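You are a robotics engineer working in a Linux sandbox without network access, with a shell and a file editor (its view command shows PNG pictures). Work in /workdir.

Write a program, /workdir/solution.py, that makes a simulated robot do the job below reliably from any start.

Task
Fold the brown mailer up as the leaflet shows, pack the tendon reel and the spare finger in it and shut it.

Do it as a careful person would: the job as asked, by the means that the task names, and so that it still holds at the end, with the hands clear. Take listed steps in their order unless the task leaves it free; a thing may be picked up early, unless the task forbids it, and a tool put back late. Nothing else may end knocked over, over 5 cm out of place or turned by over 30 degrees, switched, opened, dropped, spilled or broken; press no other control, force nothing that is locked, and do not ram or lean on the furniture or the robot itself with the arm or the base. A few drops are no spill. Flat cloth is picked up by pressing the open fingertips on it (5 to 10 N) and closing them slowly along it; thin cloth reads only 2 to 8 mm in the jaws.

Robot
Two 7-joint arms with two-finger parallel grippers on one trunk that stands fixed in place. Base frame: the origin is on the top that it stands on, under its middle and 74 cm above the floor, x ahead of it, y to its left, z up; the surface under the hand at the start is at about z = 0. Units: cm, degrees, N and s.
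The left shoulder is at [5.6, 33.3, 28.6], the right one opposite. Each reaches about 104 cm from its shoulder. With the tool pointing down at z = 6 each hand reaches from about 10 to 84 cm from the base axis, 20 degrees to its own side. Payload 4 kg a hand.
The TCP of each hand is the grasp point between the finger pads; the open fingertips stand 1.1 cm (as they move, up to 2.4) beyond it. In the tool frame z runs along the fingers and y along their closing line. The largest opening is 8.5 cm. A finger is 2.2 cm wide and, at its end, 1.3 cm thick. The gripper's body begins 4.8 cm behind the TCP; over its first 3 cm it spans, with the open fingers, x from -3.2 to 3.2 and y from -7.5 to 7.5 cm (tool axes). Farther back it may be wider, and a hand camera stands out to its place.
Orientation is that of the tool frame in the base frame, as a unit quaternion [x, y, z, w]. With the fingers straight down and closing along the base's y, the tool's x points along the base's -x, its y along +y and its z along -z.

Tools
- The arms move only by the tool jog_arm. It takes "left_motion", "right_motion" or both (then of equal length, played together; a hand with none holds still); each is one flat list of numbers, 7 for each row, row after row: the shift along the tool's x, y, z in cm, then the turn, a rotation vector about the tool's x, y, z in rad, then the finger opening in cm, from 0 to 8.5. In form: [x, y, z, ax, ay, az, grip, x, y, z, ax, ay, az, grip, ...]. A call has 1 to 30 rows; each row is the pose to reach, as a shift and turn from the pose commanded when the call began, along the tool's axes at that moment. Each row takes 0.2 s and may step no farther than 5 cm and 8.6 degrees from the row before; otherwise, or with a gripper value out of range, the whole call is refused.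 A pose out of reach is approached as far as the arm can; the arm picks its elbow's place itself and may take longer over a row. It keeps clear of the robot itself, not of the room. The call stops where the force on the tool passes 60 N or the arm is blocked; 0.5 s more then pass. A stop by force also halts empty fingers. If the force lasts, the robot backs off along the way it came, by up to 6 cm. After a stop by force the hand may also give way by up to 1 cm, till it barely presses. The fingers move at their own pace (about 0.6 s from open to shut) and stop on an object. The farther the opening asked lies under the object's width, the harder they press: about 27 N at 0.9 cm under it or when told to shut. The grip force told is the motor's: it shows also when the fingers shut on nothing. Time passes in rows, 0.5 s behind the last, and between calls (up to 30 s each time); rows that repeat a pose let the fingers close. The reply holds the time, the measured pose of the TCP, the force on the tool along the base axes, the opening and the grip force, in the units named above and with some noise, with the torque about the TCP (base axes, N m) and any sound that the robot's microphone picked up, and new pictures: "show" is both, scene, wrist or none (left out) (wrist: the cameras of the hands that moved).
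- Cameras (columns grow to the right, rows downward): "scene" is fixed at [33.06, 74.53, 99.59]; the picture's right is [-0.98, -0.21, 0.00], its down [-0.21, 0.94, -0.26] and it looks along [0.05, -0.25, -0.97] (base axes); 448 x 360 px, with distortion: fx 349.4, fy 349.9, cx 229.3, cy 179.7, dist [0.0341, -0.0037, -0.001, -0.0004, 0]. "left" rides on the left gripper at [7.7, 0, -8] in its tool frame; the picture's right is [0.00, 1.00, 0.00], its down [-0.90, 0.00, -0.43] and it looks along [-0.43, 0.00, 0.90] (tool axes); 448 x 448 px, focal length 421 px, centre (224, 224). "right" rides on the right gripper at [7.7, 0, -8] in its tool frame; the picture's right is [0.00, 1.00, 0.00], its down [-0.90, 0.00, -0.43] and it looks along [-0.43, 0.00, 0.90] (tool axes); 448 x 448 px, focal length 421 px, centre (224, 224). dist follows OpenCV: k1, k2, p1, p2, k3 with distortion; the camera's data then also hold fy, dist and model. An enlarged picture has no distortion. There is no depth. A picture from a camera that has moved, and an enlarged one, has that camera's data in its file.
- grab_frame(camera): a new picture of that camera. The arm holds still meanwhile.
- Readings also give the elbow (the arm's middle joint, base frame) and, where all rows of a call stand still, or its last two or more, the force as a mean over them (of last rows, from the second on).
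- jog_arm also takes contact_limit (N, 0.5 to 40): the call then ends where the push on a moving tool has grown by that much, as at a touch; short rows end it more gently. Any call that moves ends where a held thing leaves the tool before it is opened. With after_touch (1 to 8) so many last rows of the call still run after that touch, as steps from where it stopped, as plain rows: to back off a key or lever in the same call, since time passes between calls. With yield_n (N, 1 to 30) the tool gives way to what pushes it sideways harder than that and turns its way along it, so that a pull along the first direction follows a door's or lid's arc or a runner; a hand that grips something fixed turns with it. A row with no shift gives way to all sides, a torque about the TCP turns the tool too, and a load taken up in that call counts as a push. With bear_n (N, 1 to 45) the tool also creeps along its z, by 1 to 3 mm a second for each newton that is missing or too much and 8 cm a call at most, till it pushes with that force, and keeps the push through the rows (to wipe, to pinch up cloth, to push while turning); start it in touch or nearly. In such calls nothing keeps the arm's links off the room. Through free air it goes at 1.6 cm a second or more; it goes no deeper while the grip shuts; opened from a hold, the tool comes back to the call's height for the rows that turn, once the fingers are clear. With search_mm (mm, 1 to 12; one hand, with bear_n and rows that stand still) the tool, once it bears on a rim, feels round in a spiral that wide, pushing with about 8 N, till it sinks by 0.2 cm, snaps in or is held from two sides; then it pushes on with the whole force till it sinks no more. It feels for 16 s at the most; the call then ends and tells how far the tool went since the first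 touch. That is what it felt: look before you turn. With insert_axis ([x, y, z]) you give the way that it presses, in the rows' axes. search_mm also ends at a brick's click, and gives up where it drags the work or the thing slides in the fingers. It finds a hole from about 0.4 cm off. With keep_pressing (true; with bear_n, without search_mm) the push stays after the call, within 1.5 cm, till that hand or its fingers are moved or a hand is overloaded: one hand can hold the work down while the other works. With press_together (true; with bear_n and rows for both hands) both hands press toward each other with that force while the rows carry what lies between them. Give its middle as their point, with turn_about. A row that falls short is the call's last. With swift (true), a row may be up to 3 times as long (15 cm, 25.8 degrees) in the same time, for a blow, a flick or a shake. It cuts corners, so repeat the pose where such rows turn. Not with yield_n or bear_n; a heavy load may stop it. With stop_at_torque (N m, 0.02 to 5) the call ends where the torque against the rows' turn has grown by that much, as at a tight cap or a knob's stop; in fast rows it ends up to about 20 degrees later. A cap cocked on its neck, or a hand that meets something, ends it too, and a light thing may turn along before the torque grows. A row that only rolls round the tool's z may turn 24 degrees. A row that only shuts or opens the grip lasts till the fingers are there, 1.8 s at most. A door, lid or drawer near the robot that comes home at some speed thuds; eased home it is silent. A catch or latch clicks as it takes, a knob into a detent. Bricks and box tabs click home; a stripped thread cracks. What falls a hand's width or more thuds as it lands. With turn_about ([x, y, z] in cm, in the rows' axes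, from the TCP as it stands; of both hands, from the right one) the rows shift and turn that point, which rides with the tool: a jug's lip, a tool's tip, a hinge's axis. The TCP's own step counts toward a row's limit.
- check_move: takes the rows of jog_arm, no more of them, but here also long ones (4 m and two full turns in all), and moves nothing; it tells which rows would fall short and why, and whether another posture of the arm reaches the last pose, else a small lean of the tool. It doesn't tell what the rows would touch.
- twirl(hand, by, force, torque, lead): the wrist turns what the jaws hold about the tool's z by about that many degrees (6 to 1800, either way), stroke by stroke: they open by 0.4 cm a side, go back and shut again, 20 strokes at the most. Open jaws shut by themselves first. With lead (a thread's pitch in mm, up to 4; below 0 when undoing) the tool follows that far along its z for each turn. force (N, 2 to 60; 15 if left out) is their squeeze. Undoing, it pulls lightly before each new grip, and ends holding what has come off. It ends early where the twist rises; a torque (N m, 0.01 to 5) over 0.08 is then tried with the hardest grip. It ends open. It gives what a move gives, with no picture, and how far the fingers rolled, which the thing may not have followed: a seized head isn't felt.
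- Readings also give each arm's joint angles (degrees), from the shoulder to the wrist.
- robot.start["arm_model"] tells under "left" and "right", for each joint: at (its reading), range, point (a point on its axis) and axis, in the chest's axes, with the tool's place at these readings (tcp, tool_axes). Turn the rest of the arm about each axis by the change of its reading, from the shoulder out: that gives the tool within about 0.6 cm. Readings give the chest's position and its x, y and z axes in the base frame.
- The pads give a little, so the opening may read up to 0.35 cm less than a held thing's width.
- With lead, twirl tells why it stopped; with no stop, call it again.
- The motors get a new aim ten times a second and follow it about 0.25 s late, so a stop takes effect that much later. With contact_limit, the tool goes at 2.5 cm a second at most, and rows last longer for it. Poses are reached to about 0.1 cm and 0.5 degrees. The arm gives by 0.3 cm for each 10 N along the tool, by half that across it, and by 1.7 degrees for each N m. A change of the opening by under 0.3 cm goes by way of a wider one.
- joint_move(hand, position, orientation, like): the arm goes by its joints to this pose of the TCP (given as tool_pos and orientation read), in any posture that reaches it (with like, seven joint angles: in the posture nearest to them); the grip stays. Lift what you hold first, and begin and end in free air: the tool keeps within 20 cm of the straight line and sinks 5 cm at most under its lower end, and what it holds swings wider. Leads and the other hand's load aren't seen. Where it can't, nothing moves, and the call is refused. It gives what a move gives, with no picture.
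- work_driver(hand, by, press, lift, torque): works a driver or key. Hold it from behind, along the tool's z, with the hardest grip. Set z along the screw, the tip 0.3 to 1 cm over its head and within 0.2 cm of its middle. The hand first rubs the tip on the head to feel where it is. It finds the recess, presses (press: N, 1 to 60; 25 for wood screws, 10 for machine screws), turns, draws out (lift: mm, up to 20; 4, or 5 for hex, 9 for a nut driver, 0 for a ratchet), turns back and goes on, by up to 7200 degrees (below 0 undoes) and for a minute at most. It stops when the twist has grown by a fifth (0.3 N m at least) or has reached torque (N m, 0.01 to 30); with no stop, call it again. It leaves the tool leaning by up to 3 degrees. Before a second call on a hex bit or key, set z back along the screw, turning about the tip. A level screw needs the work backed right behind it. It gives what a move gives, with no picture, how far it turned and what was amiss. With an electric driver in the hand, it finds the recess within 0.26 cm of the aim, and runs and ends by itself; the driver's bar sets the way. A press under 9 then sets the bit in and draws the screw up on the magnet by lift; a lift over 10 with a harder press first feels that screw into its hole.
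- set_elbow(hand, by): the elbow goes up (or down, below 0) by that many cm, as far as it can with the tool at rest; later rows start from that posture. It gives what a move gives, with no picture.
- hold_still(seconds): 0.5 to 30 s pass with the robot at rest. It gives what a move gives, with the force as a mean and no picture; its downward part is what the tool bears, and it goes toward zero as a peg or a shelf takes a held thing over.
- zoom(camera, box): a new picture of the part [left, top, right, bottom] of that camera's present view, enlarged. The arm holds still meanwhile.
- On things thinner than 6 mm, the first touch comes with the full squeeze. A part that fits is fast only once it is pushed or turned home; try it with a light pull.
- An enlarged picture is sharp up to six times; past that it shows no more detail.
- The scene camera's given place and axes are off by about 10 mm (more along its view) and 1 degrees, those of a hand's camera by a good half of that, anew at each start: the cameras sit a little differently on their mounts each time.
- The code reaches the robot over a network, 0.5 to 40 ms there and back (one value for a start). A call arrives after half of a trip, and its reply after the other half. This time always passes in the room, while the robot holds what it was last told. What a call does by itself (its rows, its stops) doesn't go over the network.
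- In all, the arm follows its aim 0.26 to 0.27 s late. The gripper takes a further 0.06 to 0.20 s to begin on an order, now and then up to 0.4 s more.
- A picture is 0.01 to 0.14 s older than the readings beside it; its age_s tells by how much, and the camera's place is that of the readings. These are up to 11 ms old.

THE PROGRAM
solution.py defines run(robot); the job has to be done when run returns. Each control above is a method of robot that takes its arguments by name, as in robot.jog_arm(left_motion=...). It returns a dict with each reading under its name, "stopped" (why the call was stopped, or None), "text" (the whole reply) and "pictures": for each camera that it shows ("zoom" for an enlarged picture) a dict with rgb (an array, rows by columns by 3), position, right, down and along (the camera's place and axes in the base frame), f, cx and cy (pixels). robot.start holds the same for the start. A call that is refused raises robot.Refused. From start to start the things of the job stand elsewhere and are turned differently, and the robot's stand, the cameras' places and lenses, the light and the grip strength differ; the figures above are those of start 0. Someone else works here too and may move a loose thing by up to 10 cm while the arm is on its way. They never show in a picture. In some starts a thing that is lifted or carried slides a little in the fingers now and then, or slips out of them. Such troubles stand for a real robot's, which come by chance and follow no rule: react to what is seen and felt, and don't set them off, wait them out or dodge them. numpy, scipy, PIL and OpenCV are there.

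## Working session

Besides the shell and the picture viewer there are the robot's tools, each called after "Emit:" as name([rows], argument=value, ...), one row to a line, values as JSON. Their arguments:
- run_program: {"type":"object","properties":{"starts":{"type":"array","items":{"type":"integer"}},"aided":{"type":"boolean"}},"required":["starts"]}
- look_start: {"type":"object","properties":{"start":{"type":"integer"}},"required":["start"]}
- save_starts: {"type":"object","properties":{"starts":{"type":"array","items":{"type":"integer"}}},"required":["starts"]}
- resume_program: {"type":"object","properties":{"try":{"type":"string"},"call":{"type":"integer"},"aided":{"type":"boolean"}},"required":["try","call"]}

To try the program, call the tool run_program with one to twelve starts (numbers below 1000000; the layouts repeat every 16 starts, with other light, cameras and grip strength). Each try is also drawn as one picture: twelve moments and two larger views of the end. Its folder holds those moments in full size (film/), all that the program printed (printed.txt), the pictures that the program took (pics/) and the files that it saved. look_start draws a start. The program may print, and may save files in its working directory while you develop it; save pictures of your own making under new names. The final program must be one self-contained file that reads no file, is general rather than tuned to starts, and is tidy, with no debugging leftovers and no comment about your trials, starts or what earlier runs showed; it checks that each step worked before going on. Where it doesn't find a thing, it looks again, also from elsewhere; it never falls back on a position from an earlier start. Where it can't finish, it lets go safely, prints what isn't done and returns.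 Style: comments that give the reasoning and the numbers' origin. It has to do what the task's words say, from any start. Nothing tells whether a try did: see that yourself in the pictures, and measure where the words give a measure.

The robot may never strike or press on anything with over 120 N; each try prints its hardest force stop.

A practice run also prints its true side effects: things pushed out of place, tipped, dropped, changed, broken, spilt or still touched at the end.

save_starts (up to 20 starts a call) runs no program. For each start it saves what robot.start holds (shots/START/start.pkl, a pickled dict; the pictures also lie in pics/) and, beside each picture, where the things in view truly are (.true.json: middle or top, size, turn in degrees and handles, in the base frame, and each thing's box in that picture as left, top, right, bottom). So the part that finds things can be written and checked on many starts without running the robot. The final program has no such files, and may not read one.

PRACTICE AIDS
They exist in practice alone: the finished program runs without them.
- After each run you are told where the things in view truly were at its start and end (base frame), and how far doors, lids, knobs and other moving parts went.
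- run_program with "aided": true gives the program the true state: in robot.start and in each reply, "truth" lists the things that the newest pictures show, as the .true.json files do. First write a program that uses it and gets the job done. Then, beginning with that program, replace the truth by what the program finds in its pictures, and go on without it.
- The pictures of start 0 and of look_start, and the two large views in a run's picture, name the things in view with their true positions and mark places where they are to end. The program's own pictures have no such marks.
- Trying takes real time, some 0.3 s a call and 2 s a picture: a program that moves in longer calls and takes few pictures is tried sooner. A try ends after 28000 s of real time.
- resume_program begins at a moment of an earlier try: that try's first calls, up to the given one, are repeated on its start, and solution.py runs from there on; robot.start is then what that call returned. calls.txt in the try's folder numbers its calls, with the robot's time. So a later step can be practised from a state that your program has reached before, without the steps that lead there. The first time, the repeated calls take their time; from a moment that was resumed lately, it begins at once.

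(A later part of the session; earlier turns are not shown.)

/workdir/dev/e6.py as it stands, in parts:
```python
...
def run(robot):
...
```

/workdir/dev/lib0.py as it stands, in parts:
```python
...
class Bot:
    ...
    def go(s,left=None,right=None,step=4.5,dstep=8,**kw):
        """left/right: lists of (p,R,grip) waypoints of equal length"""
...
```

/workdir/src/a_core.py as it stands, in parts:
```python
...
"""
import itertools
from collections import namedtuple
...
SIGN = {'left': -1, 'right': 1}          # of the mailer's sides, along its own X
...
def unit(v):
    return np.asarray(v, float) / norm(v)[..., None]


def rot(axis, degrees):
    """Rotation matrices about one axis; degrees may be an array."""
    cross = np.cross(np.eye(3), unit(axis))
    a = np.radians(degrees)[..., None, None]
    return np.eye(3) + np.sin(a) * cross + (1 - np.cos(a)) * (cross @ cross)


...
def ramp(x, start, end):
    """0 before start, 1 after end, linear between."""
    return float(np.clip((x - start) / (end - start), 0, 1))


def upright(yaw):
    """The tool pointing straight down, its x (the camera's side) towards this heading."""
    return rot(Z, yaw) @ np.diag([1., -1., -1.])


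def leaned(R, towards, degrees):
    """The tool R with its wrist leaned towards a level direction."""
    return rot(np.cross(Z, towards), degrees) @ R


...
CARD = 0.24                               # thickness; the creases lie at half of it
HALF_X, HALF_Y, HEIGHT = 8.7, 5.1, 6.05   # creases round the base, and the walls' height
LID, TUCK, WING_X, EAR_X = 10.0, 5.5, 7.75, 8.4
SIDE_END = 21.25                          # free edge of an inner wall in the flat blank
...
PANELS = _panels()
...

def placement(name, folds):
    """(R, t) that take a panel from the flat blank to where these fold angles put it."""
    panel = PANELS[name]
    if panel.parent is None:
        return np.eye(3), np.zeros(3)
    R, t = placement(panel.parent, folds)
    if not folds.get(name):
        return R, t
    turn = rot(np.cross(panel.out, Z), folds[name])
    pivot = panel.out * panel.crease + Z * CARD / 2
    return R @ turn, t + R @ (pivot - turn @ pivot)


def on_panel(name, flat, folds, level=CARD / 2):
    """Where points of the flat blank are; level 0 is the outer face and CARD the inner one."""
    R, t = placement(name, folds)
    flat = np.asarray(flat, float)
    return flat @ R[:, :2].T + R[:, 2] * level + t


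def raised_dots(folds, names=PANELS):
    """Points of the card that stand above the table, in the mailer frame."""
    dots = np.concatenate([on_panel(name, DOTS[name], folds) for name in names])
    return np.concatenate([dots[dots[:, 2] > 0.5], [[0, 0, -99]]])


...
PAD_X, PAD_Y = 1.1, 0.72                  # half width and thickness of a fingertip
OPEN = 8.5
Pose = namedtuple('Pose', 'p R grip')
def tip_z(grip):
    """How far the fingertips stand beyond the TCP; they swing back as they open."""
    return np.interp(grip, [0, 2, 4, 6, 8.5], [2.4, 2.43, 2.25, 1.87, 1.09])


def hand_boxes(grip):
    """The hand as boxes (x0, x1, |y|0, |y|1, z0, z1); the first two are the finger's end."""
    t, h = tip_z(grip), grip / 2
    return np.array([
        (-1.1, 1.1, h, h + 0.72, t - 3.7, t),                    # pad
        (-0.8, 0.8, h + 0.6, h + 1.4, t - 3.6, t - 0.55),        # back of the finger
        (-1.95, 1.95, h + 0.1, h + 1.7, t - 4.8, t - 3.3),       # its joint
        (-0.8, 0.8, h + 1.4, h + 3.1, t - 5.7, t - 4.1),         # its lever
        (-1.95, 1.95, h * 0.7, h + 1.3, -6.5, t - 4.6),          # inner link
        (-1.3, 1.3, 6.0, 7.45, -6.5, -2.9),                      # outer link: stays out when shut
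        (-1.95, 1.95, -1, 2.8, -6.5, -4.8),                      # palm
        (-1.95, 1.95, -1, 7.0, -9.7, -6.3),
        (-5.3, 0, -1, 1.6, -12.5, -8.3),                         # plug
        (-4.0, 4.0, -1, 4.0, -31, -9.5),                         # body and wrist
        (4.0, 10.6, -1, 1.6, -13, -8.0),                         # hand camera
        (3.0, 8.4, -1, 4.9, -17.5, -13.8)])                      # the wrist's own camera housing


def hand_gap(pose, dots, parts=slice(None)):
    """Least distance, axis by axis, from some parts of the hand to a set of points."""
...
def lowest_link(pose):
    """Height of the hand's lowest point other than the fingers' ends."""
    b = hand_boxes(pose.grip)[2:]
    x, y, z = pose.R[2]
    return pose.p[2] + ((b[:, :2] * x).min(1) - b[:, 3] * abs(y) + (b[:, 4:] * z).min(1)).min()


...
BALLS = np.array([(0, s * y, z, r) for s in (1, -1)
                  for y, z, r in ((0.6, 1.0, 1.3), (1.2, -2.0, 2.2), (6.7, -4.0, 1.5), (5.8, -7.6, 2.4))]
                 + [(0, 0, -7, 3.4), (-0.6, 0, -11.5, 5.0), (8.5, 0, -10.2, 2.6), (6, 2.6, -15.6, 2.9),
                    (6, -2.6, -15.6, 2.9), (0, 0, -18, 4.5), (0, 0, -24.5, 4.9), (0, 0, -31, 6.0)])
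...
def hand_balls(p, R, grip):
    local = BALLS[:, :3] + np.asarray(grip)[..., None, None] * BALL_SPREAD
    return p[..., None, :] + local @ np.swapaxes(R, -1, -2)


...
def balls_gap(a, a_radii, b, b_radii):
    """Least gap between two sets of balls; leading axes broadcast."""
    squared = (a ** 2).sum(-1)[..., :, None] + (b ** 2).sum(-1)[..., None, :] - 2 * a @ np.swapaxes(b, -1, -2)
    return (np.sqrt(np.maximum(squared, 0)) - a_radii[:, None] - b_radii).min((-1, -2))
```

```bash
cd /workdir; cat > src/b_strokes.py <<'E'

# ---------------------------------------------------------------------------- holds
# The blank weighs a quarter of a newton, so the second hand has to hold it for every bend.
# Two fingertips set apart keep it from pivoting.

Hold = namedtuple('Hold', 'kind side pose hover')


def backed_off(pose, by):
    return pose._replace(p=pose.p - pose.R[:, 2] * by)


def press(kind, side, spot, yaw, lean, grip):
    """Both fingertips on a spot of the card; the tool leans about the line through them."""
    R = upright(yaw)
    R = leaned(R, R[:, 0], lean)
    tip = np.array(spot, float) + Z * PAD_X * abs(np.sin(np.radians(lean)))
    pose = Pose(tip - R[:, 2] * tip_z(grip), R, grip)
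    return Hold(kind, side, pose, pose._replace(p=pose.p + Z * 2.5 - R[:, 2] * 2.5))


def _holds():
    holds = []
    leans = (-38, -20, 0, 20, 35)
    # One tip on the base, behind the reach of the overbent front wall, yet far enough from the
    # back crease that lifting the wall (3 N) cannot prise the base up.
    for x, angle, turn, lean in itertools.product((-6.5, 0, 6.5), range(0, 181, 30), (-90, 90), leans):
        spot = np.array([x, 2.0, CARD]) + rot(Z, angle) @ X * 3.5
        if abs(spot[0]) <= 6.6:
            holds.append(press('base', None, spot, angle + turn, lean, 6.3))
    for side, s in SIGN.items():
        for yaw, lean in itertools.product(range(0, 360, 30), leans):
            grip = 5 + 1.8 * np.cos(np.radians(yaw)) ** 2        # the flap is wider than it is long
            holds.append(press('flap', side, (17.7 * s, 0, CARD), yaw, lean, grip))
        for yaw, lean in itertools.product((0, 180), (0, 15, 30, 45)):
            R = leaned(upright(yaw), s * X, lean)
            for x in (2.5, 4, 5.5):                               # beside the thumb notch
                pose = Pose(np.array([x * s, -HALF_Y, 3.0]) - R[:, 2] * tip_z(0), R, 3.6)
                holds.append(Hold('pinch', side, pose, backed_off(pose, 7)))
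            holds.append(press('rim', side, (8.45 * s, -1, HEIGHT + CARD), yaw, lean * s * (1 - yaw / 90), 4.5))
    return holds


HOLDS = _holds()


# ---------------------------------------------------------------------------- strokes
# A crease gives elastically up to 13 degrees, yields at 1 N cm for each cm of its length, and
# when let go keeps 0.56 of the largest bend.  So a flap that is to stand near 90 degrees is
# bent to about 145.  A stroke is a list of (pose of the tool, fold angles meanwhile).

KEEPS = 0.56
TIP_CORNERS = np.array([(i * x, j * y, z) for i in (1, -1) for j in (1, -1)
                        for x, y, z in ((PAD_X, PAD_Y, 2.4), (0.8, 1.4, 1.85))])


def low_corner(R, out, grip=0):
    """From the TCP to the lowest point of the fingertips' side that faces against `out`."""
    across = int(np.argmax(abs(out @ R[:, :2])))
    half = np.array([PAD_X, grip / 2 + PAD_Y])
    corner = -half * np.sign(R[2, :2].round(3))
    corner[across] = -half[across] * np.sign(out @ R[:, across])
    return R @ np.append(corner, tip_z(grip))


def pushing(name, flat, folds, R):
    """The shut fingers just touching the outer face of a panel at a point of it."""
    normal = -placement(name, folds)[0][:, 2]
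    corners = TIP_CORNERS @ R.T
    height = corners @ normal
    weights = np.exp((height.min() - height) / 0.35)             # hands over smoothly between corners
    offset = weights @ corners / weights.sum()
    return Pose(on_panel(name, flat, folds, 0) - offset + normal * (offset @ normal - height.min()), R, 0)


def beside_edge(touching, out, folds):
    """The first three poses of a lift: over the table beside the edge, on it, and at the edge."""
    beside = touching._replace(p=touching.p + out * 1.3)
    return [(beside._replace(p=beside.p + Z * 3.5), folds), (beside, folds), (touching, folds)]


def wall_stroke(name, folds, x, camera, sideways, forward):
    """Lift the front or the back wall by its free edge and overbend it.

    The pads grip card well (friction over 1.3), so a fingertip pressed against the edge takes it
    along an arc round the crease.  Once the wall is steep the finger slips down its face and
    pushes.  The back wall is led by the far end of the lid, whose own creases feel less torque.
    """
    front = name == 'front wall'
    out = PANELS[name].out
    length = HEIGHT if front else HEIGHT + LID + TUCK
    R = leaned(leaned(upright(camera), X, sideways), -out, forward)
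    corner, crease = low_corner(R, out), out * HALF_Y + X * x + Z * 0.02
    furthest = 143 if front else 146                              # further, the ears are bent backwards

    def at(angle, lifting):
        along = out * np.cos(np.radians(angle)) + Z * np.sin(np.radians(angle))
        slip = ramp(angle, 55 + forward, 88 + forward) if lifting else 1
        preload = (0.6 if front else 0.4 + 0.3 * ramp(angle, 0, 30)) * (1 - slip)
        radius = length - preload - (0 if front else 10.5 * ramp(angle, 98 + forward, furthest - 4))
        steep = ramp(angle, 88 + forward, 100 + forward)
        point = crease + along * (radius - 1.4 * steep) + R[:, 2] * 1.4 * slip * (1 - steep)
        return Pose(point - out * -0.12 * slip + Z * 0.15 * steep - corner, R, 0), {**folds, name: angle}

    touching = Pose(crease + out * length - corner, R, 0)
    step = 6 if front else 4
    up = [0, 0, 0, 0, 2, 5, 9, *np.arange(14, furthest, step), furthest]
    rest = {**folds, name: KEEPS * furthest}
    back = [at(angle, False)[0] for angle in np.arange(furthest - 8, 61, -8)]
    away = back[-1]._replace(p=back[-1].p + out * 1.0 + Z * 5)
    return (beside_edge(touching, out, folds) + [at(angle, True) for angle in up] + [at(furthest, True)] * 5
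            + [(pose, {**folds, name: max(rest[name], furthest - 8 * k - 8)}) for k, pose in enumerate(back)]
            + [(away, rest)])


def flap_stroke(name, folds, yaw, outward, forward, twist):
    """Push an ear or a wing round its upright crease with the shut fingers.

    Ears are pushed low down, where the force has little leverage on their soft wall.  The path
    on a wing spirals inwards, so that friction takes the push off the lid's crease.
    """
    panel = PANELS[name]
    inward = Y if 'front' in name else -Y
    wing = 'wing' in name
    furthest = 158 if wing else 128
    R = leaned(leaned(upright(yaw), panel.out, outward), inward, forward)
    axis = np.cross(panel.out, inward)

    def at(angle):
        radius = 4.3 - 0.8 * ramp(angle, 0, 60) if wing else 3.4
        flat = (panel.out[0] * (panel.crease + radius), 17.0 if wing else -inward[1] * (HALF_Y + 1.5))
        return pushing(name, flat, {**folds, name: angle}, rot(axis, twist * angle) @ R)

    rest = KEEPS * furthest
    start = at(0)._replace(p=at(0).p - inward * 1.5)
    back = np.arange(furthest - 12, rest - 22, -12)
    end = at(back[-1])
    return ([(backed_off(start, 5), folds), (start, folds)]
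            + [(at(angle), {**folds, name: angle}) for angle in [*range(0, furthest, 10)] + [furthest] * 5]
            + [(at(angle), {**folds, name: max(angle, rest)}) for angle in back]
            + [(backed_off(end, 6), {**folds, name: rest})])


def side_stroke(side, folds, y, camera, lean):
    """Raise a side, roll its inner wall over the ears and squeeze until the tab clicks home.

    An outer wall cannot be overbent, so it is never let go.  The jaws are half open; the free
    edge sits in the step on the back of the leading finger, which steers it up and over.  By then
    the other finger has come down outside the wall, and shutting the jaws finishes the fold.
    """
    s = SIGN[side]
    out = s * X
    outer, top, inner = (f'{side} {part}' for part in ('outer wall', 'wall top', 'inner wall'))
    R = leaned(upright(camera), Y, lean)
    grip = 5.4

    def state(raised, rolled):
        ears = {f'{side} {end} ear': max(folds[f'{side} {end} ear'], raised) for end in ('front', 'back')}
        return {**folds, **ears, outer: raised, top: rolled / 2, inner: rolled / 2}

    def leading(raised, rolled, preload):
        now = state(raised, rolled)
        reach = SIDE_END - preload - 1.3 * ramp(rolled, 50, 90)
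        point = on_panel(inner, (s * reach, y), now, 0) + Z * (0.02 - 0.3 * ramp(raised, 10, 60) * ramp(rolled, 70, 45))
        return Pose(point - low_corner(R, out, grip), R, grip), now

    def straddling(opening, height, slack, rolled):
        corner = low_corner(R, out, opening)
        centre = HALF_X + CARD / 2 + slack - max(opening, 0.84) / 2
        return Pose(np.array([s * centre, y - corner[1], height - corner[2]]), R, opening), state(90, rolled)

    touching = leading(0, 0, 0)[0]
    path = beside_edge(touching, out, folds) + [leading(0, 0, 0.35)] * 3
    path += [leading(a, 45 * np.sqrt(a / 90), 0.35 - 0.15 * a / 90) for a in (1.5, 4, 7, *range(10, 91, 5))]
    path += [leading(90, rolled, 0.2 * ramp(rolled, 70, 45)) for rolled in range(54, 91, 9)]
    path += [straddling(*row) for row in ((grip, 5.4, 0.6, 100), (grip, 4.4, 0.6, 112), (5.0, 3.6, 0.5, 122),
                                          (4.2, 3.2, 0.4, 132), (3.4, 3.0, 0.3, 143), (2.6, 3.0, 0.3, 154),
                                          (1.8, 3.0, 0.2, 166), (1.2, 3.0, 0.1, 174))]
    path += [straddling(0, 3.0, 0, 180)] * 5
    opened = straddling(3.0, 3.0, 1.08, 180)
    return path + [opened] * 3 + [(backed_off(opened[0], 7), opened[1])]


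def tuck_stroke(folds, x, camera, sideways):
    """Bend the tuck flap by pressing on its top edge and leading that forward and down.

    The force then points at the lid's own crease, which stays unbent.
    """
    R = leaned(upright(camera), X, sideways)
    corner = low_corner(R, -Y)
    furthest = 140
    rest = KEEPS * furthest

    def at(angle, preload):
        now = {**folds, 'tuck flap': angle}
        on_edge = ramp(angle, 95, 75)                             # before that, mid-pad lies on the edge
        flat = (x, 21.15 + TUCK - preload - PAD_X * (1 - on_edge))
        return Pose(on_panel('tuck flap', flat, now, CARD / 2 * ramp(angle, 30, 0)) + Y * PAD_X * on_edge - corner, R, 0), now

    touching = at(0, 0)[0]
    path = [(touching._replace(p=touching.p + Z * height), folds) for height in (4, 1.2, 0)]
    path += [at(0, 0.15)] * 2 + [at(a, 0.2 + 0.2 * ramp(a, 5, 20) * ramp(a, 80, 50)) for a in range(4, furthest, 8)]
    path += [at(furthest, 0)] * 5
    path += [(at(a, 0)[0], {**folds, 'tuck flap': max(a, rest)}) for a in range(furthest - 12, 85, -12)]
    return path + [(path[-1][0]._replace(p=path[-1][0].p + Z * 7), {**folds, 'tuck flap': rest})]


def shut_stroke(folds, x, camera, sideways):
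    """Bring the lid down with one finger while the other keeps the tuck flap bent.

    The flap's edge only clears the front wall when it is bent past 107 degrees, more than it
    keeps by itself.  Lid and flap form a roof, and the jaws squeeze its two slopes.
    """
    R = leaned(upright(camera), X, sideways)

    def at(lid, tuck, reach, grip):
        """The rear fingertip's inner edge lies on the lid, `reach` from its crease."""
        now = {**folds, 'lid': lid, 'tuck flap': tuck}
        corner = R @ [-PAD_X * np.sign(round(R[2, 0], 3)), 0, tip_z(grip)] + Y * grip / 2
        return Pose(on_panel('lid', (x, 11.15 + reach), now, 0) - corner, R, grip), now

    loose = folds['tuck flap']
    start = at(0, loose, 7.8, OPEN)[0]
    start = start._replace(p=start.p + Y * 1.3)
    path = [(start._replace(p=start.p + Z * 7), folds), (start, folds)]
    path += [at(lid, loose, 7.8, OPEN) for lid in range(0, 41, 8)] + [at(40, loose, 7.8, g) for g in (7.4, 6.3, 5.2, 5.2)]
    path += [at(*row, 5.2) for row in ((43, 90, 7.0), (46, 103, 6.2), (49, 114, 5.2), (52, 121, 4.4), (56, 122, 4.2),
                                       (60, 120, 4.4), (64, 118, 4.6), (68, 116, 4.8))]
    path += [at(68, 104, 4.8, g) for g in (6.3, 7.4, OPEN, OPEN)]
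    path += [at(lid, 172 - lid if lid < 82 else 90, reach, OPEN) for lid, reach in ((73, 5), (78, 5.4), (83, 6), (87, 6.6), (90, 7))]
    shut = path[-1][1]
    return path + [path[-1]] * 4 + [(path[-1][0]._replace(p=path[-1][0].p + Z * 5), shut)]


# ---------------------------------------------------------------------------- steps

def some(items, count):
    """So many items spread evenly over a list, with both of its ends."""
    return [items[k] for k in np.linspace(0, len(items) - 1, count).round().astype(int)]


def stacked(poses):
    return Pose(*(np.array(part, float) for part in zip(*poses)))


class Step:
    """One bend, with all the strokes and holds that keep clear of the card and of each other."""

    def __init__(self, kind, subject, folds, touched, make, choices, may_hold):
        self.kind, self.subject, self.before = kind, subject, folds
        self.touched, self.make, self.choices, self.may_hold = touched, make, list(choices), may_hold
        self.after = make(*self.choices[0])[-1][1]
        self.strokes = None

    def prepare(self):
        if self.strokes is not None:
            return self
        states = [folds for _, folds in self.make(*self.choices[0])]
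        keys = sorted({0, 1, *some(range(2, len(states)), 14)})
        others = [name for name in PANELS if name not in self.touched]
        dots = {k: (raised_dots(states[k]), raised_dots(states[k], others)) for k in keys}
        self.strokes, room = [], []
        for choice in self.choices:
            stroke = [pose for pose, _ in self.make(*choice)]
            gap = 9
            for k in keys:
                gap = min(gap, hand_gap(stroke[k], dots[k][0], slice(2, None)), lowest_link(stroke[k]) - CARD,
                          hand_gap(stroke[k], dots[k][1], slice(0, 2)) + 0.4)
                if gap < 0.3:
                    break
            else:
                self.strokes.append(stroke)
                room.append(gap)
        self.stroke_room = np.array(room)
        self.keys = stacked([stacked(some(stroke, 9)) for stroke in self.strokes])

        swept = np.concatenate([dots[k][0] for k in keys])
        self.holds, room = [], []
        for hold in filter(self.may_hold, HOLDS):
            gripped = {'pinch': ['front wall'], 'rim': [f'{hold.side} {part}' for part in (
                'outer wall', 'wall top', 'inner wall', 'front ear', 'back ear')]}.get(hold.kind, [])
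            rest = np.concatenate([raised_dots(states[k], set(PANELS) - set(gripped)) for k in keys]) if gripped else swept
            gap = min(hand_gap(hold.pose, swept, slice(2, None)), hand_gap(hold.pose, rest, slice(0, 2)) + 0.2,
                      hand_gap(hold.hover, dots[0][0]), lowest_link(hold.pose) - CARD)
            if gap >= 0.3:
                self.holds.append(hold)
                room.append(gap)
        self.hold_room = np.array(room)
        self.hold_poses = stacked([hold.pose for hold in self.holds])
        holder = hand_balls(*self.hold_poses)[:, None]
        self.apart = np.array([balls_gap(hand_balls(*stacked(some(stroke, 16))), BALLS[:, 3], holder, BALLS[:, 3]).min(1)
                               for stroke in self.strokes])
        return self


def wall_step(name, folds):
    front = name == 'front wall'
    choices = itertools.product((-5.5, -3, 3, 5.5) if front else (-3.5, 3.5), (-90, 90), (0, -14, 14, -28, 28), (0, 10, 20))
    touched = [name] if front else [name, 'lid', 'tuck flap']
    return Step('wall', name, folds, touched, lambda *choice: wall_stroke(name, folds, *choice), choices,
                lambda hold: hold.kind == ('base' if front else 'flap'))


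def ear_step(side, end, folds):
    name = f'{side} {end} ear'
    choices = itertools.product(range(0, 360, 45), (0, 18, 36, 50), (0, -15, 15), (0, 0.35))
    return Step('ear', name, folds, [name], lambda *choice: flap_stroke(name, folds, *choice), choices,
                lambda hold: hold.kind == 'flap')


def side_step(side, folds):
    touched = [f'{side} {part}' for part in ('outer wall', 'wall top', 'inner wall', 'front ear', 'back ear')]
    choices = itertools.product((-2.2, 2.2), (-90, 90), (0, -12, 12, -24, -36))
    return Step('side', side, folds, touched, lambda *choice: side_stroke(side, folds, *choice), choices,
                lambda hold: hold.kind == 'pinch')


def wing_step(side, folds):
    name = f'{side} lid wing'
    choices = itertools.product(range(0, 360, 45), (0, 20, 40), (0, 15, 30, 45), (0, 0.3, 0.6))
    return Step('wing', name, folds, [name], lambda *choice: flap_stroke(name, folds, *choice), choices,
                lambda hold: hold.kind in ('pinch', 'rim'))


def tuck_step(folds):
    choices = itertools.product((-3.5, 0, 3.5), (-90, 90), (0, -12, 12, -24, 24))
    return Step('tuck', 'tuck flap', folds, ['tuck flap'], lambda *choice: tuck_stroke(folds, *choice), choices,
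                lambda hold: hold.kind in ('pinch', 'rim'))


def shut_step(folds):
    choices = itertools.product((-2.5, 0, 2.5), (0, 180), (0, -12, 12, -24, 24))
    return Step('shut', 'lid', folds, ['lid', 'tuck flap', 'front wall'], lambda *choice: shut_stroke(folds, *choice),
                choices, lambda hold: hold.kind == 'rim')


def leaflet_steps():
    """The bends in the leaflet's order; the packing comes before the first wing."""
    steps = []

    def add(make, *arguments):
        steps.append(make(*arguments, steps[-1].after if steps else {}))

    add(wall_step, 'front wall')
    add(wall_step, 'back wall')
    for side, end in itertools.product(SIGN, ('front', 'back')):
        add(ear_step, side, end)
    for side in SIGN:
        add(side_step, side)
    steps[-1].after = {**steps[-1].after, 'front wall': 90, 'back wall': 90}   # the ears pull them upright
    for side in SIGN:
        add(wing_step, side)
    add(tuck_step)
    add(shut_step)
    return steps

E
cat > /tmp/t2.py <<'E'
import time
exec(open('/workdir/src/a_core.py').read()+open('/workdir/src/b_strokes.py').read())
print(len(HOLDS))
for s in leaflet_steps():
    t=time.time()
    try: s.prepare()
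    except Exception as e: print(s.subject,'ERR',repr(e),len(s.strokes)); continue
    print(s.subject,len(s.strokes),'/',len(s.choices),'holds',len(s.holds),'pairs>0.5:',(s.apart>.5).sum(),'room',s.stroke_room.max().round(1),round(time.time()-t,1))
E
python /tmp/t2.py
```

```text
334
front wall 96 / 120 holds 60 pairs>0.5: 1358 room 1.8 2.2
back wall 14 / 60 holds 22 pairs>0.5: 295 room 0.6 1.2
left front ear ERR TypeError("Pose.__new__() missing 3 required positional arguments: 'p', 'R', and 'grip'") 0
left back ear ERR TypeError("Pose.__new__() missing 3 required positional arguments: 'p', 'R', and 'grip'") 0
right front ear ERR TypeError("Pose.__new__() missing 3 required positional arguments: 'p', 'R', and 'grip'") 0
right back ear ERR TypeError("Pose.__new__() missing 3 required positional arguments: 'p', 'R', and 'grip'") 0
left ERR TypeError("Pose.__new__() missing 3 required positional arguments: 'p', 'R', and 'grip'") 0
right ERR TypeError("Pose.__new__() missing 3 required positional arguments: 'p', 'R', and 'grip'") 0
left lid wing 70 / 288 holds 12 pairs>0.5: 236 room 0.8 11.3
right lid wing 71 / 288 holds 10 pairs>0.5: 342 room 0.8 11.4
tuck flap 30 / 30 holds 8 pairs>0.5: 132 room 1.4 4.6
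lid ERR TypeError("Pose.__new__() missing 3 required positional arguments: 'p', 'R', and 'grip'") 30
```

```bash
cd /workdir; cat > dev/diag.py <<'E'
import sys,time,glob
exec(''.join(open(f).read() for f in sorted(glob.glob('/workdir/src/[ab]_*.py'))))
def diag(s,top=8):
    states=[f for _,f in s.make(*s.choices[0])]
    keys=sorted({0,1,*some(range(2,len(states)),14)})
    others=[n for n in PANELS if n not in s.touched]
    D={k:{n:raised_dots(states[k],[n]) for n in PANELS} for k in keys}
    A={k:(raised_dots(states[k]),raised_dots(states[k],others)) for k in keys}
    out=[]
    for c in s.choices:
        st=[p for p,_ in s.make(*c)]
        g,k=min((min(hand_gap(st[k],A[k][0],slice(2,None)),lowest_link(st[k])-CARD,hand_gap(st[k],A[k][1],slice(0,2))+.4),k) for k in keys)
        out.append((g,k,c,st))
    out.sort(key=lambda o:-o[0])
    for g,k,c,st in out[:top]:
        w=min((hand_gap(st[k],D[k][n],slice(b,b+1))+(.4 if b<2 else 0),n,b) for n in PANELS for b in range(12) if b>1 or n in others)
        print(s.subject,c,'gap %.2f'%g,'key',k,'/',len(st),{n:round(states[k].get(n,0)) for n in s.touched[:3]},w[1:],'low %.1f'%lowest_link(st[k]))
if __name__=='__main__':
    S=leaflet_steps()
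    for i in sys.argv[2:]: diag(S[int(i)],int(sys.argv[1]))
E
python dev/diag.py 7 4 5 6 7 1
```

```text
right front ear (135, 50, -15, 0) gap 0.13 key 2 / 27 {'right front ear': 0} ('right front ear', 2) low 1.0
right front ear (90, 36, -15, 0) gap 0.11 key 2 / 27 {'right front ear': 0} ('right front ear', 2) low 0.8
right front ear (270, 36, -15, 0) gap 0.11 key 2 / 27 {'right front ear': 0} ('right front ear', 2) low 0.8
right front ear (180, 50, -15, 0) gap 0.11 key 2 / 27 {'right front ear': 0} ('right front ear', 2) low 1.2
right front ear (0, 36, -15, 0) gap 0.10 key 2 / 27 {'right front ear': 0} ('right front ear', 2) low 1.9
right front ear (180, 36, -15, 0) gap 0.10 key 2 / 27 {'right front ear': 0} ('right front ear', 2) low 1.9
right front ear (45, 36, -15, 0) gap 0.09 key 1 / 27 {'right front ear': 0} ('right front ear', 2) low 0.3
right back ear (180, 50, -15, 0) gap -0.15 key 9 / 27 {'right back ear': 70} ('right lid wing', 10) low 1.3
right back ear (315, 36, 0, 0) gap -0.18 key 2 / 27 {'right back ear': 0} ('right back ear', 2) low 1.7
right back ear (0, 36, -15, 0.35) gap -0.19 key 15 / 27 {'right back ear': 128} ('right front ear', 4) low 2.3
right back ear (180, 50, 0, 0) gap -0.23 key 15 / 27 {'right back ear': 128} ('right front ear', 3) low 1.9
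right back ear (180, 50, 15, 0) gap -0.24 key 15 / 27 {'right back ear': 128} ('right front ear', 3) low 1.3
right back ear (135, 36, 15, 0) gap -0.26 key 13 / 27 {'right back ear': 110} ('right front ear', 3) low 2.4
right back ear (315, 36, 15, 0) gap -0.26 key 13 / 27 {'right back ear': 110} ('right front ear', 3) low 2.4
left (-2.2, -90, 0) gap 0.10 key 40 / 48 {'left outer wall': 90, 'left wall top': 90, 'left inner wall': 90} ('left front ear', 2) low 6.3
left (-2.2, -90, 12) gap -0.03 key 40 / 48 {'left outer wall': 90, 'left wall top': 90, 'left inner wall': 90} ('left inner wall', 2) low 6.1
left (2.2, -90, -12) gap -0.03 key 40 / 48 {'left outer wall': 90, 'left wall top': 90, 'left inner wall': 90} ('left inner wall', 2) low 6.1
left (-2.2, -90, -12) gap -0.09 key 40 / 48 {'left outer wall': 90, 'left wall top': 90, 'left inner wall': 90} ('left outer wall', 2) low 6.1
left (-2.2, 90, -12) gap -0.09 key 40 / 48 {'left outer wall': 90, 'left wall top': 90, 'left inner wall': 90} ('left outer wall', 2) low 6.1
left (-2.2, -90, -24) gap -0.20 key 40 / 48 {'left outer wall': 90, 'left wall top': 90, 'left inner wall': 90} ('left inner wall', 2) low 5.7
left (-2.2, -90, -36) gap -0.20 key 40 / 48 {'left outer wall': 90, 'left wall top': 90, 'left inner wall': 90} ('left inner wall', 2) low 5.2
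right (-2.2, -90, 0) gap 0.10 key 40 / 48 {'right outer wall': 90, 'right wall top': 90, 'right inner wall': 90} ('right front ear', 2) low 6.3
right (-2.2, -90, 12) gap -0.03 key 40 / 48 {'right outer wall': 90, 'right wall top': 90, 'right inner wall': 90} ('right inner wall', 2) low 6.1
right (2.2, -90, -12) gap -0.03 key 40 / 48 {'right outer wall': 90, 'right wall top': 90, 'right inner wall': 90} ('right inner wall', 2) low 6.1
right (-2.2, -90, -12) gap -0.09 key 40 / 48 {'right outer wall': 90, 'right wall top': 90, 'right inner wall': 90} ('right outer wall', 2) low 6.1
right (-2.2, 90, -12) gap -0.09 key 40 / 48 {'right outer wall': 90, 'right wall top': 90, 'right inner wall': 90} ('right outer wall', 2) low 6.1
right (-2.2, -90, -24) gap -0.20 key 40 / 48 {'right outer wall': 90, 'right wall top': 90, 'right inner wall': 90} ('right inner wall', 2) low 5.7
right (-2.2, -90, -36) gap -0.20 key 40 / 48 {'right outer wall': 90, 'right wall top': 90, 'right inner wall': 90} ('right inner wall', 2) low 5.2
back wall (-3.5, -90, 0, 10) gap 0.60 key 37 / 60 {'back wall': 122, 'lid': 0, 'tuck flap': 0} ('tuck flap', 2) low 16.7
back wall (-3.5, -90, -14, 10) gap 0.60 key 37 / 60 {'back wall': 122, 'lid': 0, 'tuck flap': 0} ('tuck flap', 2) low 16.4
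back wall (-3.5, -90, 14, 10) gap 0.60 key 37 / 60 {'back wall': 122, 'lid': 0, 'tuck flap': 0} ('tuck flap', 2) low 16.4
back wall (-3.5, 90, 0, 10) gap 0.60 key 37 / 60 {'back wall': 122, 'lid': 0, 'tuck flap': 0} ('tuck flap', 2) low 16.7
back wall (-3.5, 90, -14, 10) gap 0.60 key 37 / 60 {'back wall': 122, 'lid': 0, 'tuck flap': 0} ('tuck flap', 2) low 16.4
back wall (-3.5, 90, 14, 10) gap 0.60 key 37 / 60 {'back wall': 122, 'lid': 0, 'tuck flap': 0} ('tuck flap', 2) low 16.4
back wall (3.5, -90, 0, 10) gap 0.60 key 37 / 60 {'back wall': 122, 'lid': 0, 'tuck flap': 0} ('tuck flap', 2) low 16.7
```

```bash
cd /workdir; python - <<'E'
import re
s=open('src/b_strokes.py').read()
s=s.replace('''        dots = {k: (raised_dots(states[k]), raised_dots(states[k], others)) for k in keys}
''','''        dots = {k: (raised_dots(states[k], self.touched), raised_dots(states[k], others)) for k in keys}
''')
s=s.replace('''                gap = min(gap, hand_gap(stroke[k], dots[k][0], slice(2, None)), lowest_link(stroke[k]) - CARD,
                          hand_gap(stroke[k], dots[k][1], slice(0, 2)) + 0.4)
''','''                # The links may graze the flap that is being pushed; it gives way.
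                gap = min(gap, hand_gap(stroke[k], dots[k][0], slice(2, None)) + 0.6,
                          hand_gap(stroke[k], dots[k][1]), lowest_link(stroke[k]) - CARD)
''')
s=s.replace("swept = np.concatenate([dots[k][0] for k in keys])","swept = np.concatenate([part for k in keys for part in dots[k]])")
s=s.replace("hand_gap(hold.hover, dots[0][0])","hand_gap(hold.hover, np.concatenate(dots[0]))")
s=s.replace('''def flap_stroke(name, folds, yaw, outward, forward, twist):''','''def flap_stroke(name, folds, yaw, outward, forward, twist, height=0):''')
s=s.replace('''        flat = (panel.out[0] * (panel.crease + radius), 17.0 if wing else -inward[1] * (HALF_Y + 1.5))
        return pushing(name, flat, {**folds, name: angle}, rot(axis, twist * angle) @ R)

    rest = KEEPS * furthest
    start = at(0)._replace(p=at(0).p - inward * 1.5)
    back = np.arange(furthest - 12, rest - 22, -12)
    end = at(back[-1])
    return ([(backed_off(start, 5), folds), (start, folds)]
            + [(at(angle), {**folds, name: angle}) for angle in [*range(0, furthest, 10)] + [furthest] * 5]
            + [(at(angle), {**folds, name: max(angle, rest)}) for angle in back]
            + [(backed_off(end, 6), {**folds, name: rest})])
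''','''        flat = (panel.out[0] * (panel.crease + radius), 17.0 if wing else -inward[1] * (HALF_Y + height))
        now = {**folds, name: angle}
        if not wing:                                              # the wall gives a little under the push
            now[panel.parent] += 12 * np.cos(np.radians(angle)) * ramp(angle, rest - 25, rest, released)
        return pushing(name, flat, now, rot(axis, twist * angle) @ R), now

''') if 0 else s
old=s[s.index("    def at(angle):\n        radius = 4.3"):s.index("def side_stroke")]
new='''    rest = KEEPS * furthest

    def at(angle, pressing=True):
        radius = 4.3 - 0.8 * ramp(angle, 0, 60) if wing else 3.5
        flat = (panel.out[0] * (panel.crease + radius), 17.0 if wing else -inward[1] * (HALF_Y + height))
        now = {**folds, name: angle}
        if pressing and not wing:                                 # the wall gives a little under the push
            now[panel.parent] += 12 * np.cos(np.radians(angle))
        return pushing(name, flat, now, rot(axis, twist * angle) @ R), {**now, name: angle if pressing else max(angle, rest)}

    start = at(0, False)[0]
    start = start._replace(p=start.p - inward * 1.5)
    back = [at(angle, False) for angle in np.arange(furthest - 12, rest - 22, -12)]
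    return ([(backed_off(start, 5), folds), (start, folds)]
            + [at(angle) for angle in [*range(0, furthest, 10)] + [furthest] * 5]
            + back + [(backed_off(back[-1][0], 6), back[-1][1])])


'''
s=s.replace(old,new)
s=s.replace("itertools.product(range(0, 360, 45), (0, 18, 36, 50), (0, -15, 15), (0, 0.35))","itertools.product(range(0, 360, 45), (0, 18, 36, 50), (0, -15, 15), (0, 0.35), (1.6, 2.6))")
s=s.replace("itertools.product(SIGN, ('front', 'back')):\n        add(ear_step","itertools.product(SIGN, ('back', 'front')):\n        add(ear_step")
open('src/b_strokes.py','w').write(s)
d=open('dev/diag.py').read()
d=d.replace("(raised_dots(states[k]),raised","(raised_dots(states[k],s.touched),raised").replace("slice(2,None)),low","slice(2,None))+.6,low").replace("hand_gap(st[k],A[k][1],slice(0,2))+.4","hand_gap(st[k],A[k][1])").replace("(.4 if b<2 else 0)","(0 if n in others else .6)")
open('dev/diag.py','w').write(d)
E
python /tmp/t2.py; python dev/diag.py 14 4 5
```

```text
334
front wall 120 / 120 holds 60 pairs>0.5: 1506 room 2.4 1.9
back wall 58 / 60 holds 22 pairs>0.5: 1216 room 1.2 1.3
left back ear 18 / 384 holds 47 pairs>0.5: 450 room 1.3 8.4
left front ear 88 / 384 holds 52 pairs>0.5: 2448 room 1.1 10.6
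right back ear 18 / 384 holds 47 pairs>0.5: 450 room 1.3 8.1
right front ear 87 / 384 holds 59 pairs>0.5: 3027 room 1.1 10.3
left 11 / 20 holds 12 pairs>0.5: 24 room 0.7 2.7
right 11 / 20 holds 10 pairs>0.5: 13 room 0.7 3.3
left lid wing 125 / 288 holds 12 pairs>0.5: 404 room 1.2 11.4
right lid wing 127 / 288 holds 10 pairs>0.5: 597 room 1.2 11.3
tuck flap 30 / 30 holds 8 pairs>0.5: 132 room 2.0 5.0
lid ERR TypeError("Pose.__new__() missing 3 required positional arguments: 'p', 'R', and 'grip'") 30
right back ear (135, 50, 15, 0.35, 2.6) gap 1.28 key 15 / 27 {'right back ear': 128} ('right front ear', 8) low 2.4
right back ear (135, 50, 15, 0, 2.6) gap 0.92 key 20 / 27 {'right back ear': 116} ('right lid wing', 10) low 2.2
right back ear (0, 36, -15, 0.35, 2.6) gap 0.80 key 6 / 27 {'right back ear': 40} ('right lid wing', 8) low 2.9
right back ear (135, 36, 15, 0.35, 2.6) gap 0.74 key 2 / 27 {'right back ear': 0} ('right lid wing', 6) low 3.7
right back ear (315, 36, 15, 0, 2.6) gap 0.74 key 2 / 27 {'right back ear': 0} ('right lid wing', 6) low 3.7
right back ear (315, 36, 15, 0.35, 2.6) gap 0.74 key 2 / 27 {'right back ear': 0} ('right lid wing', 6) low 3.7
right back ear (135, 50, 0, 0.35, 2.6) gap 0.59 key 1 / 27 {'right back ear': 0} ('right lid wing', 5) low 0.8
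right back ear (315, 50, 0, 0.35, 2.6) gap 0.59 key 1 / 27 {'right back ear': 0} ('right lid wing', 5) low 0.8
right back ear (0, 36, -15, 0.35, 1.6) gap 0.57 key 20 / 27 {'right back ear': 116} ('front wall', 5) low 2.4
right back ear (135, 36, 15, 0, 2.6) gap 0.57 key 9 / 27 {'right back ear': 70} ('right lid wing', 10) low 3.1
right back ear (315, 36, 15, 0.35, 1.6) gap 0.55 key 2 / 27 {'right back ear': 0} ('right back ear', 2) low 2.7
right back ear (135, 50, 15, 0.35, 1.6) gap 0.52 key 20 / 27 {'right back ear': 116} ('front wall', 7) low 1.1
right back ear (180, 50, -15, 0.35, 2.6) gap 0.49 key 20 / 27 {'right back ear': 116} ('front wall', 5) low 2.4
right back ear (315, 50, 15, 0.35, 2.6) gap 0.44 key 20 / 27 {'right back ear': 116} ('front wall', 6) low 0.7
right front ear (270, 36, -15, 0, 2.6) gap 1.11 key 20 / 27 {'right front ear': 116} ('right back ear', 1) low 2.1
right front ear (45, 18, 0, 0, 2.6) gap 0.97 key 13 / 27 {'right front ear': 110} ('right back ear', 2) low 5.3
right front ear (225, 18, 0, 0, 2.6) gap 0.97 key 13 / 27 {'right front ear': 110} ('right back ear', 2) low 5.3
right front ear (315, 18, 0, 0, 2.6) gap 0.91 key 22 / 27 {'right front ear': 92} ('right back ear', 2) low 4.9
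right front ear (270, 18, 0, 0, 2.6) gap 0.91 key 20 / 27 {'right front ear': 116} ('right back ear', 2) low 5.1
right front ear (225, 18, -15, 0.35, 2.6) gap 0.90 key 20 / 27 {'right front ear': 116} ('right back ear', 2) low 4.4
right front ear (180, 50, -15, 0, 2.6) gap 0.88 key 15 / 27 {'right front ear': 128} ('front wall', 3) low 3.1
right front ear (0, 36, -15, 0, 2.6) gap 0.87 key 15 / 27 {'right front ear': 128} ('front wall', 3) low 4.0
right front ear (180, 36, -15, 0, 2.6) gap 0.87 key 15 / 27 {'right front ear': 128} ('front wall', 3) low 4.0
right front ear (135, 50, -15, 0, 2.6) gap 0.84 key 20 / 27 {'right front ear': 116} ('right back ear', 2) low 2.3
right front ear (45, 18, -15, 0, 2.6) gap 0.83 key 20 / 27 {'right front ear': 116} ('right front ear', 2) low 4.7
right front ear (225, 18, -15, 0, 2.6) gap 0.83 key 20 / 27 {'right front ear': 116} ('right front ear', 2) low 4.7
right front ear (45, 36, -15, 0, 2.6) gap 0.81 key 15 / 27 {'right front ear': 128} ('front wall', 2) low 2.7
right front ear (225, 36, -15, 0, 2.6) gap 0.81 key 15 / 27 {'right front ear': 128} ('front wall', 2) low 2.7
```

```bash
cd /workdir; python - <<'E'
s=open('src/b_strokes.py').read()
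old=s[s.index("            holds.append(press('rim'"):s.index("    return holds\n")]
new='''        # On top of a finished side: the tips lie across its outer edge and leave the wing room to pass.
        for yaw, lean, y in itertools.product((0, 180), (18, 30, 42), (-1, -2)):
            R = leaned(upright(yaw), s * X, lean)
            slope = R[:, 0] * np.sign(R[0, 0]) * s
            tip = np.array([(HALF_X + CARD / 2) * s, y, HEIGHT + CARD]) + slope * (PAD_X - 0.5 / abs(slope[0]))
            pose = Pose(tip - R[:, 2] * tip_z(4), R, 4)
            holds.append(Hold('rim', side, pose, pose._replace(p=pose.p + Z * 1.5 + s * X * 2.5)))
'''
s=s.replace(old,new)
open('src/b_strokes.py','w').write(s)
s=open('src/a_core.py').read()
s=s.replace('''    cross = np.cross(np.eye(3), unit(axis))
''','''    x, y, z = unit(axis)
    cross = np.array([[0, -z, y], [z, 0, -x], [-y, x, 0]])
''')
s=s.replace("return rot(np.cross(Z, towards), degrees) @ R","return rot((-towards[1], towards[0], 0), degrees) @ R")
old=s[s.index("def placement"):s.index("def on_panel")]
new='''@functools.lru_cache(maxsize=4096)
def _hinge(name, degrees):
    out, crease = PANELS[name].out, PANELS[name].crease
    turn = rot(np.cross(out, Z), degrees)
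    pivot = out * crease + Z * CARD / 2
    return turn, pivot - turn @ pivot


def placement(name, folds):
    """(R, t) that take a panel from the flat blank to where these fold angles put it."""
    R, t = np.eye(3), np.zeros(3)
    while name != 'base':
        if folds.get(name):
            turn, shift = _hinge(name, float(folds[name]))
            R, t = turn @ R, turn @ t + shift
        name = PANELS[name].parent
    return R, t


'''
s=s.replace(old,new).replace("import itertools","import functools\nimport itertools")
s=s.replace("def hand_boxes(grip):","@functools.lru_cache(maxsize=256)\ndef hand_boxes(grip):")
open('src/a_core.py','w').write(s)
E
cat > /tmp/t3.py <<'E'
import cProfile,pstats
cProfile.run(open('/tmp/t2.py').read(),'/tmp/p'); pstats.Stats('/tmp/p').sort_stats('tottime').print_stats(8)
E
python /tmp/t3.py | cut -c1-150
```

```text
342
front wall 120 / 120 holds 60 pairs>0.5: 1506 room 2.4 2.2
back wall 58 / 60 holds 22 pairs>0.5: 1216 room 1.2 1.2
left back ear 18 / 384 holds 47 pairs>0.5: 450 room 1.3 3.8
left front ear 88 / 384 holds 52 pairs>0.5: 2448 room 1.1 5.6
right back ear 18 / 384 holds 47 pairs>0.5: 450 room 1.3 3.5
right front ear 87 / 384 holds 59 pairs>0.5: 3027 room 1.1 5.0
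left 11 / 20 holds 12 pairs>0.5: 24 room 0.7 1.3
right 11 / 20 holds 10 pairs>0.5: 13 room 0.7 1.5
left lid wing 125 / 288 holds 12 pairs>0.5: 404 room 1.2 6.0
right lid wing 127 / 288 holds 18 pairs>0.5: 1509 room 1.2 6.8
tuck flap 30 / 30 holds 22 pairs>0.5: 336 room 2.0 2.6
lid 30 / 30 holds 24 pairs>0.5: 340 room 1.0 1.1
Mon Dec 21 10:26:29 2026    /tmp/p

         5561388 function calls (5542524 primitive calls) in 42.276 seconds

   Ordered by: internal time
   List reduced from 2470 to 8 due to restriction <8>

   ncalls  tottime  percall  cumtime  percall filename:lineno(function)
    41652    9.358    0.000   16.908    0.000 <string>:207(hand_gap)
   370859    8.135    0.000    8.135    0.000 {method 'reduce' of 'numpy.ufunc' objects}
   196828    3.770    0.000    5.424    0.000 <string>:151(placement)
      723    2.560    0.004    2.722    0.004 <string>:281(balls_gap)
   141408    2.413    0.000    6.333    0.000 <string>:162(on_panel)
    63756    2.146    0.000    4.159    0.000 <string>:38(rot)
    55420    2.070    0.000    7.211    0.000 <string>:357(pushing)
```

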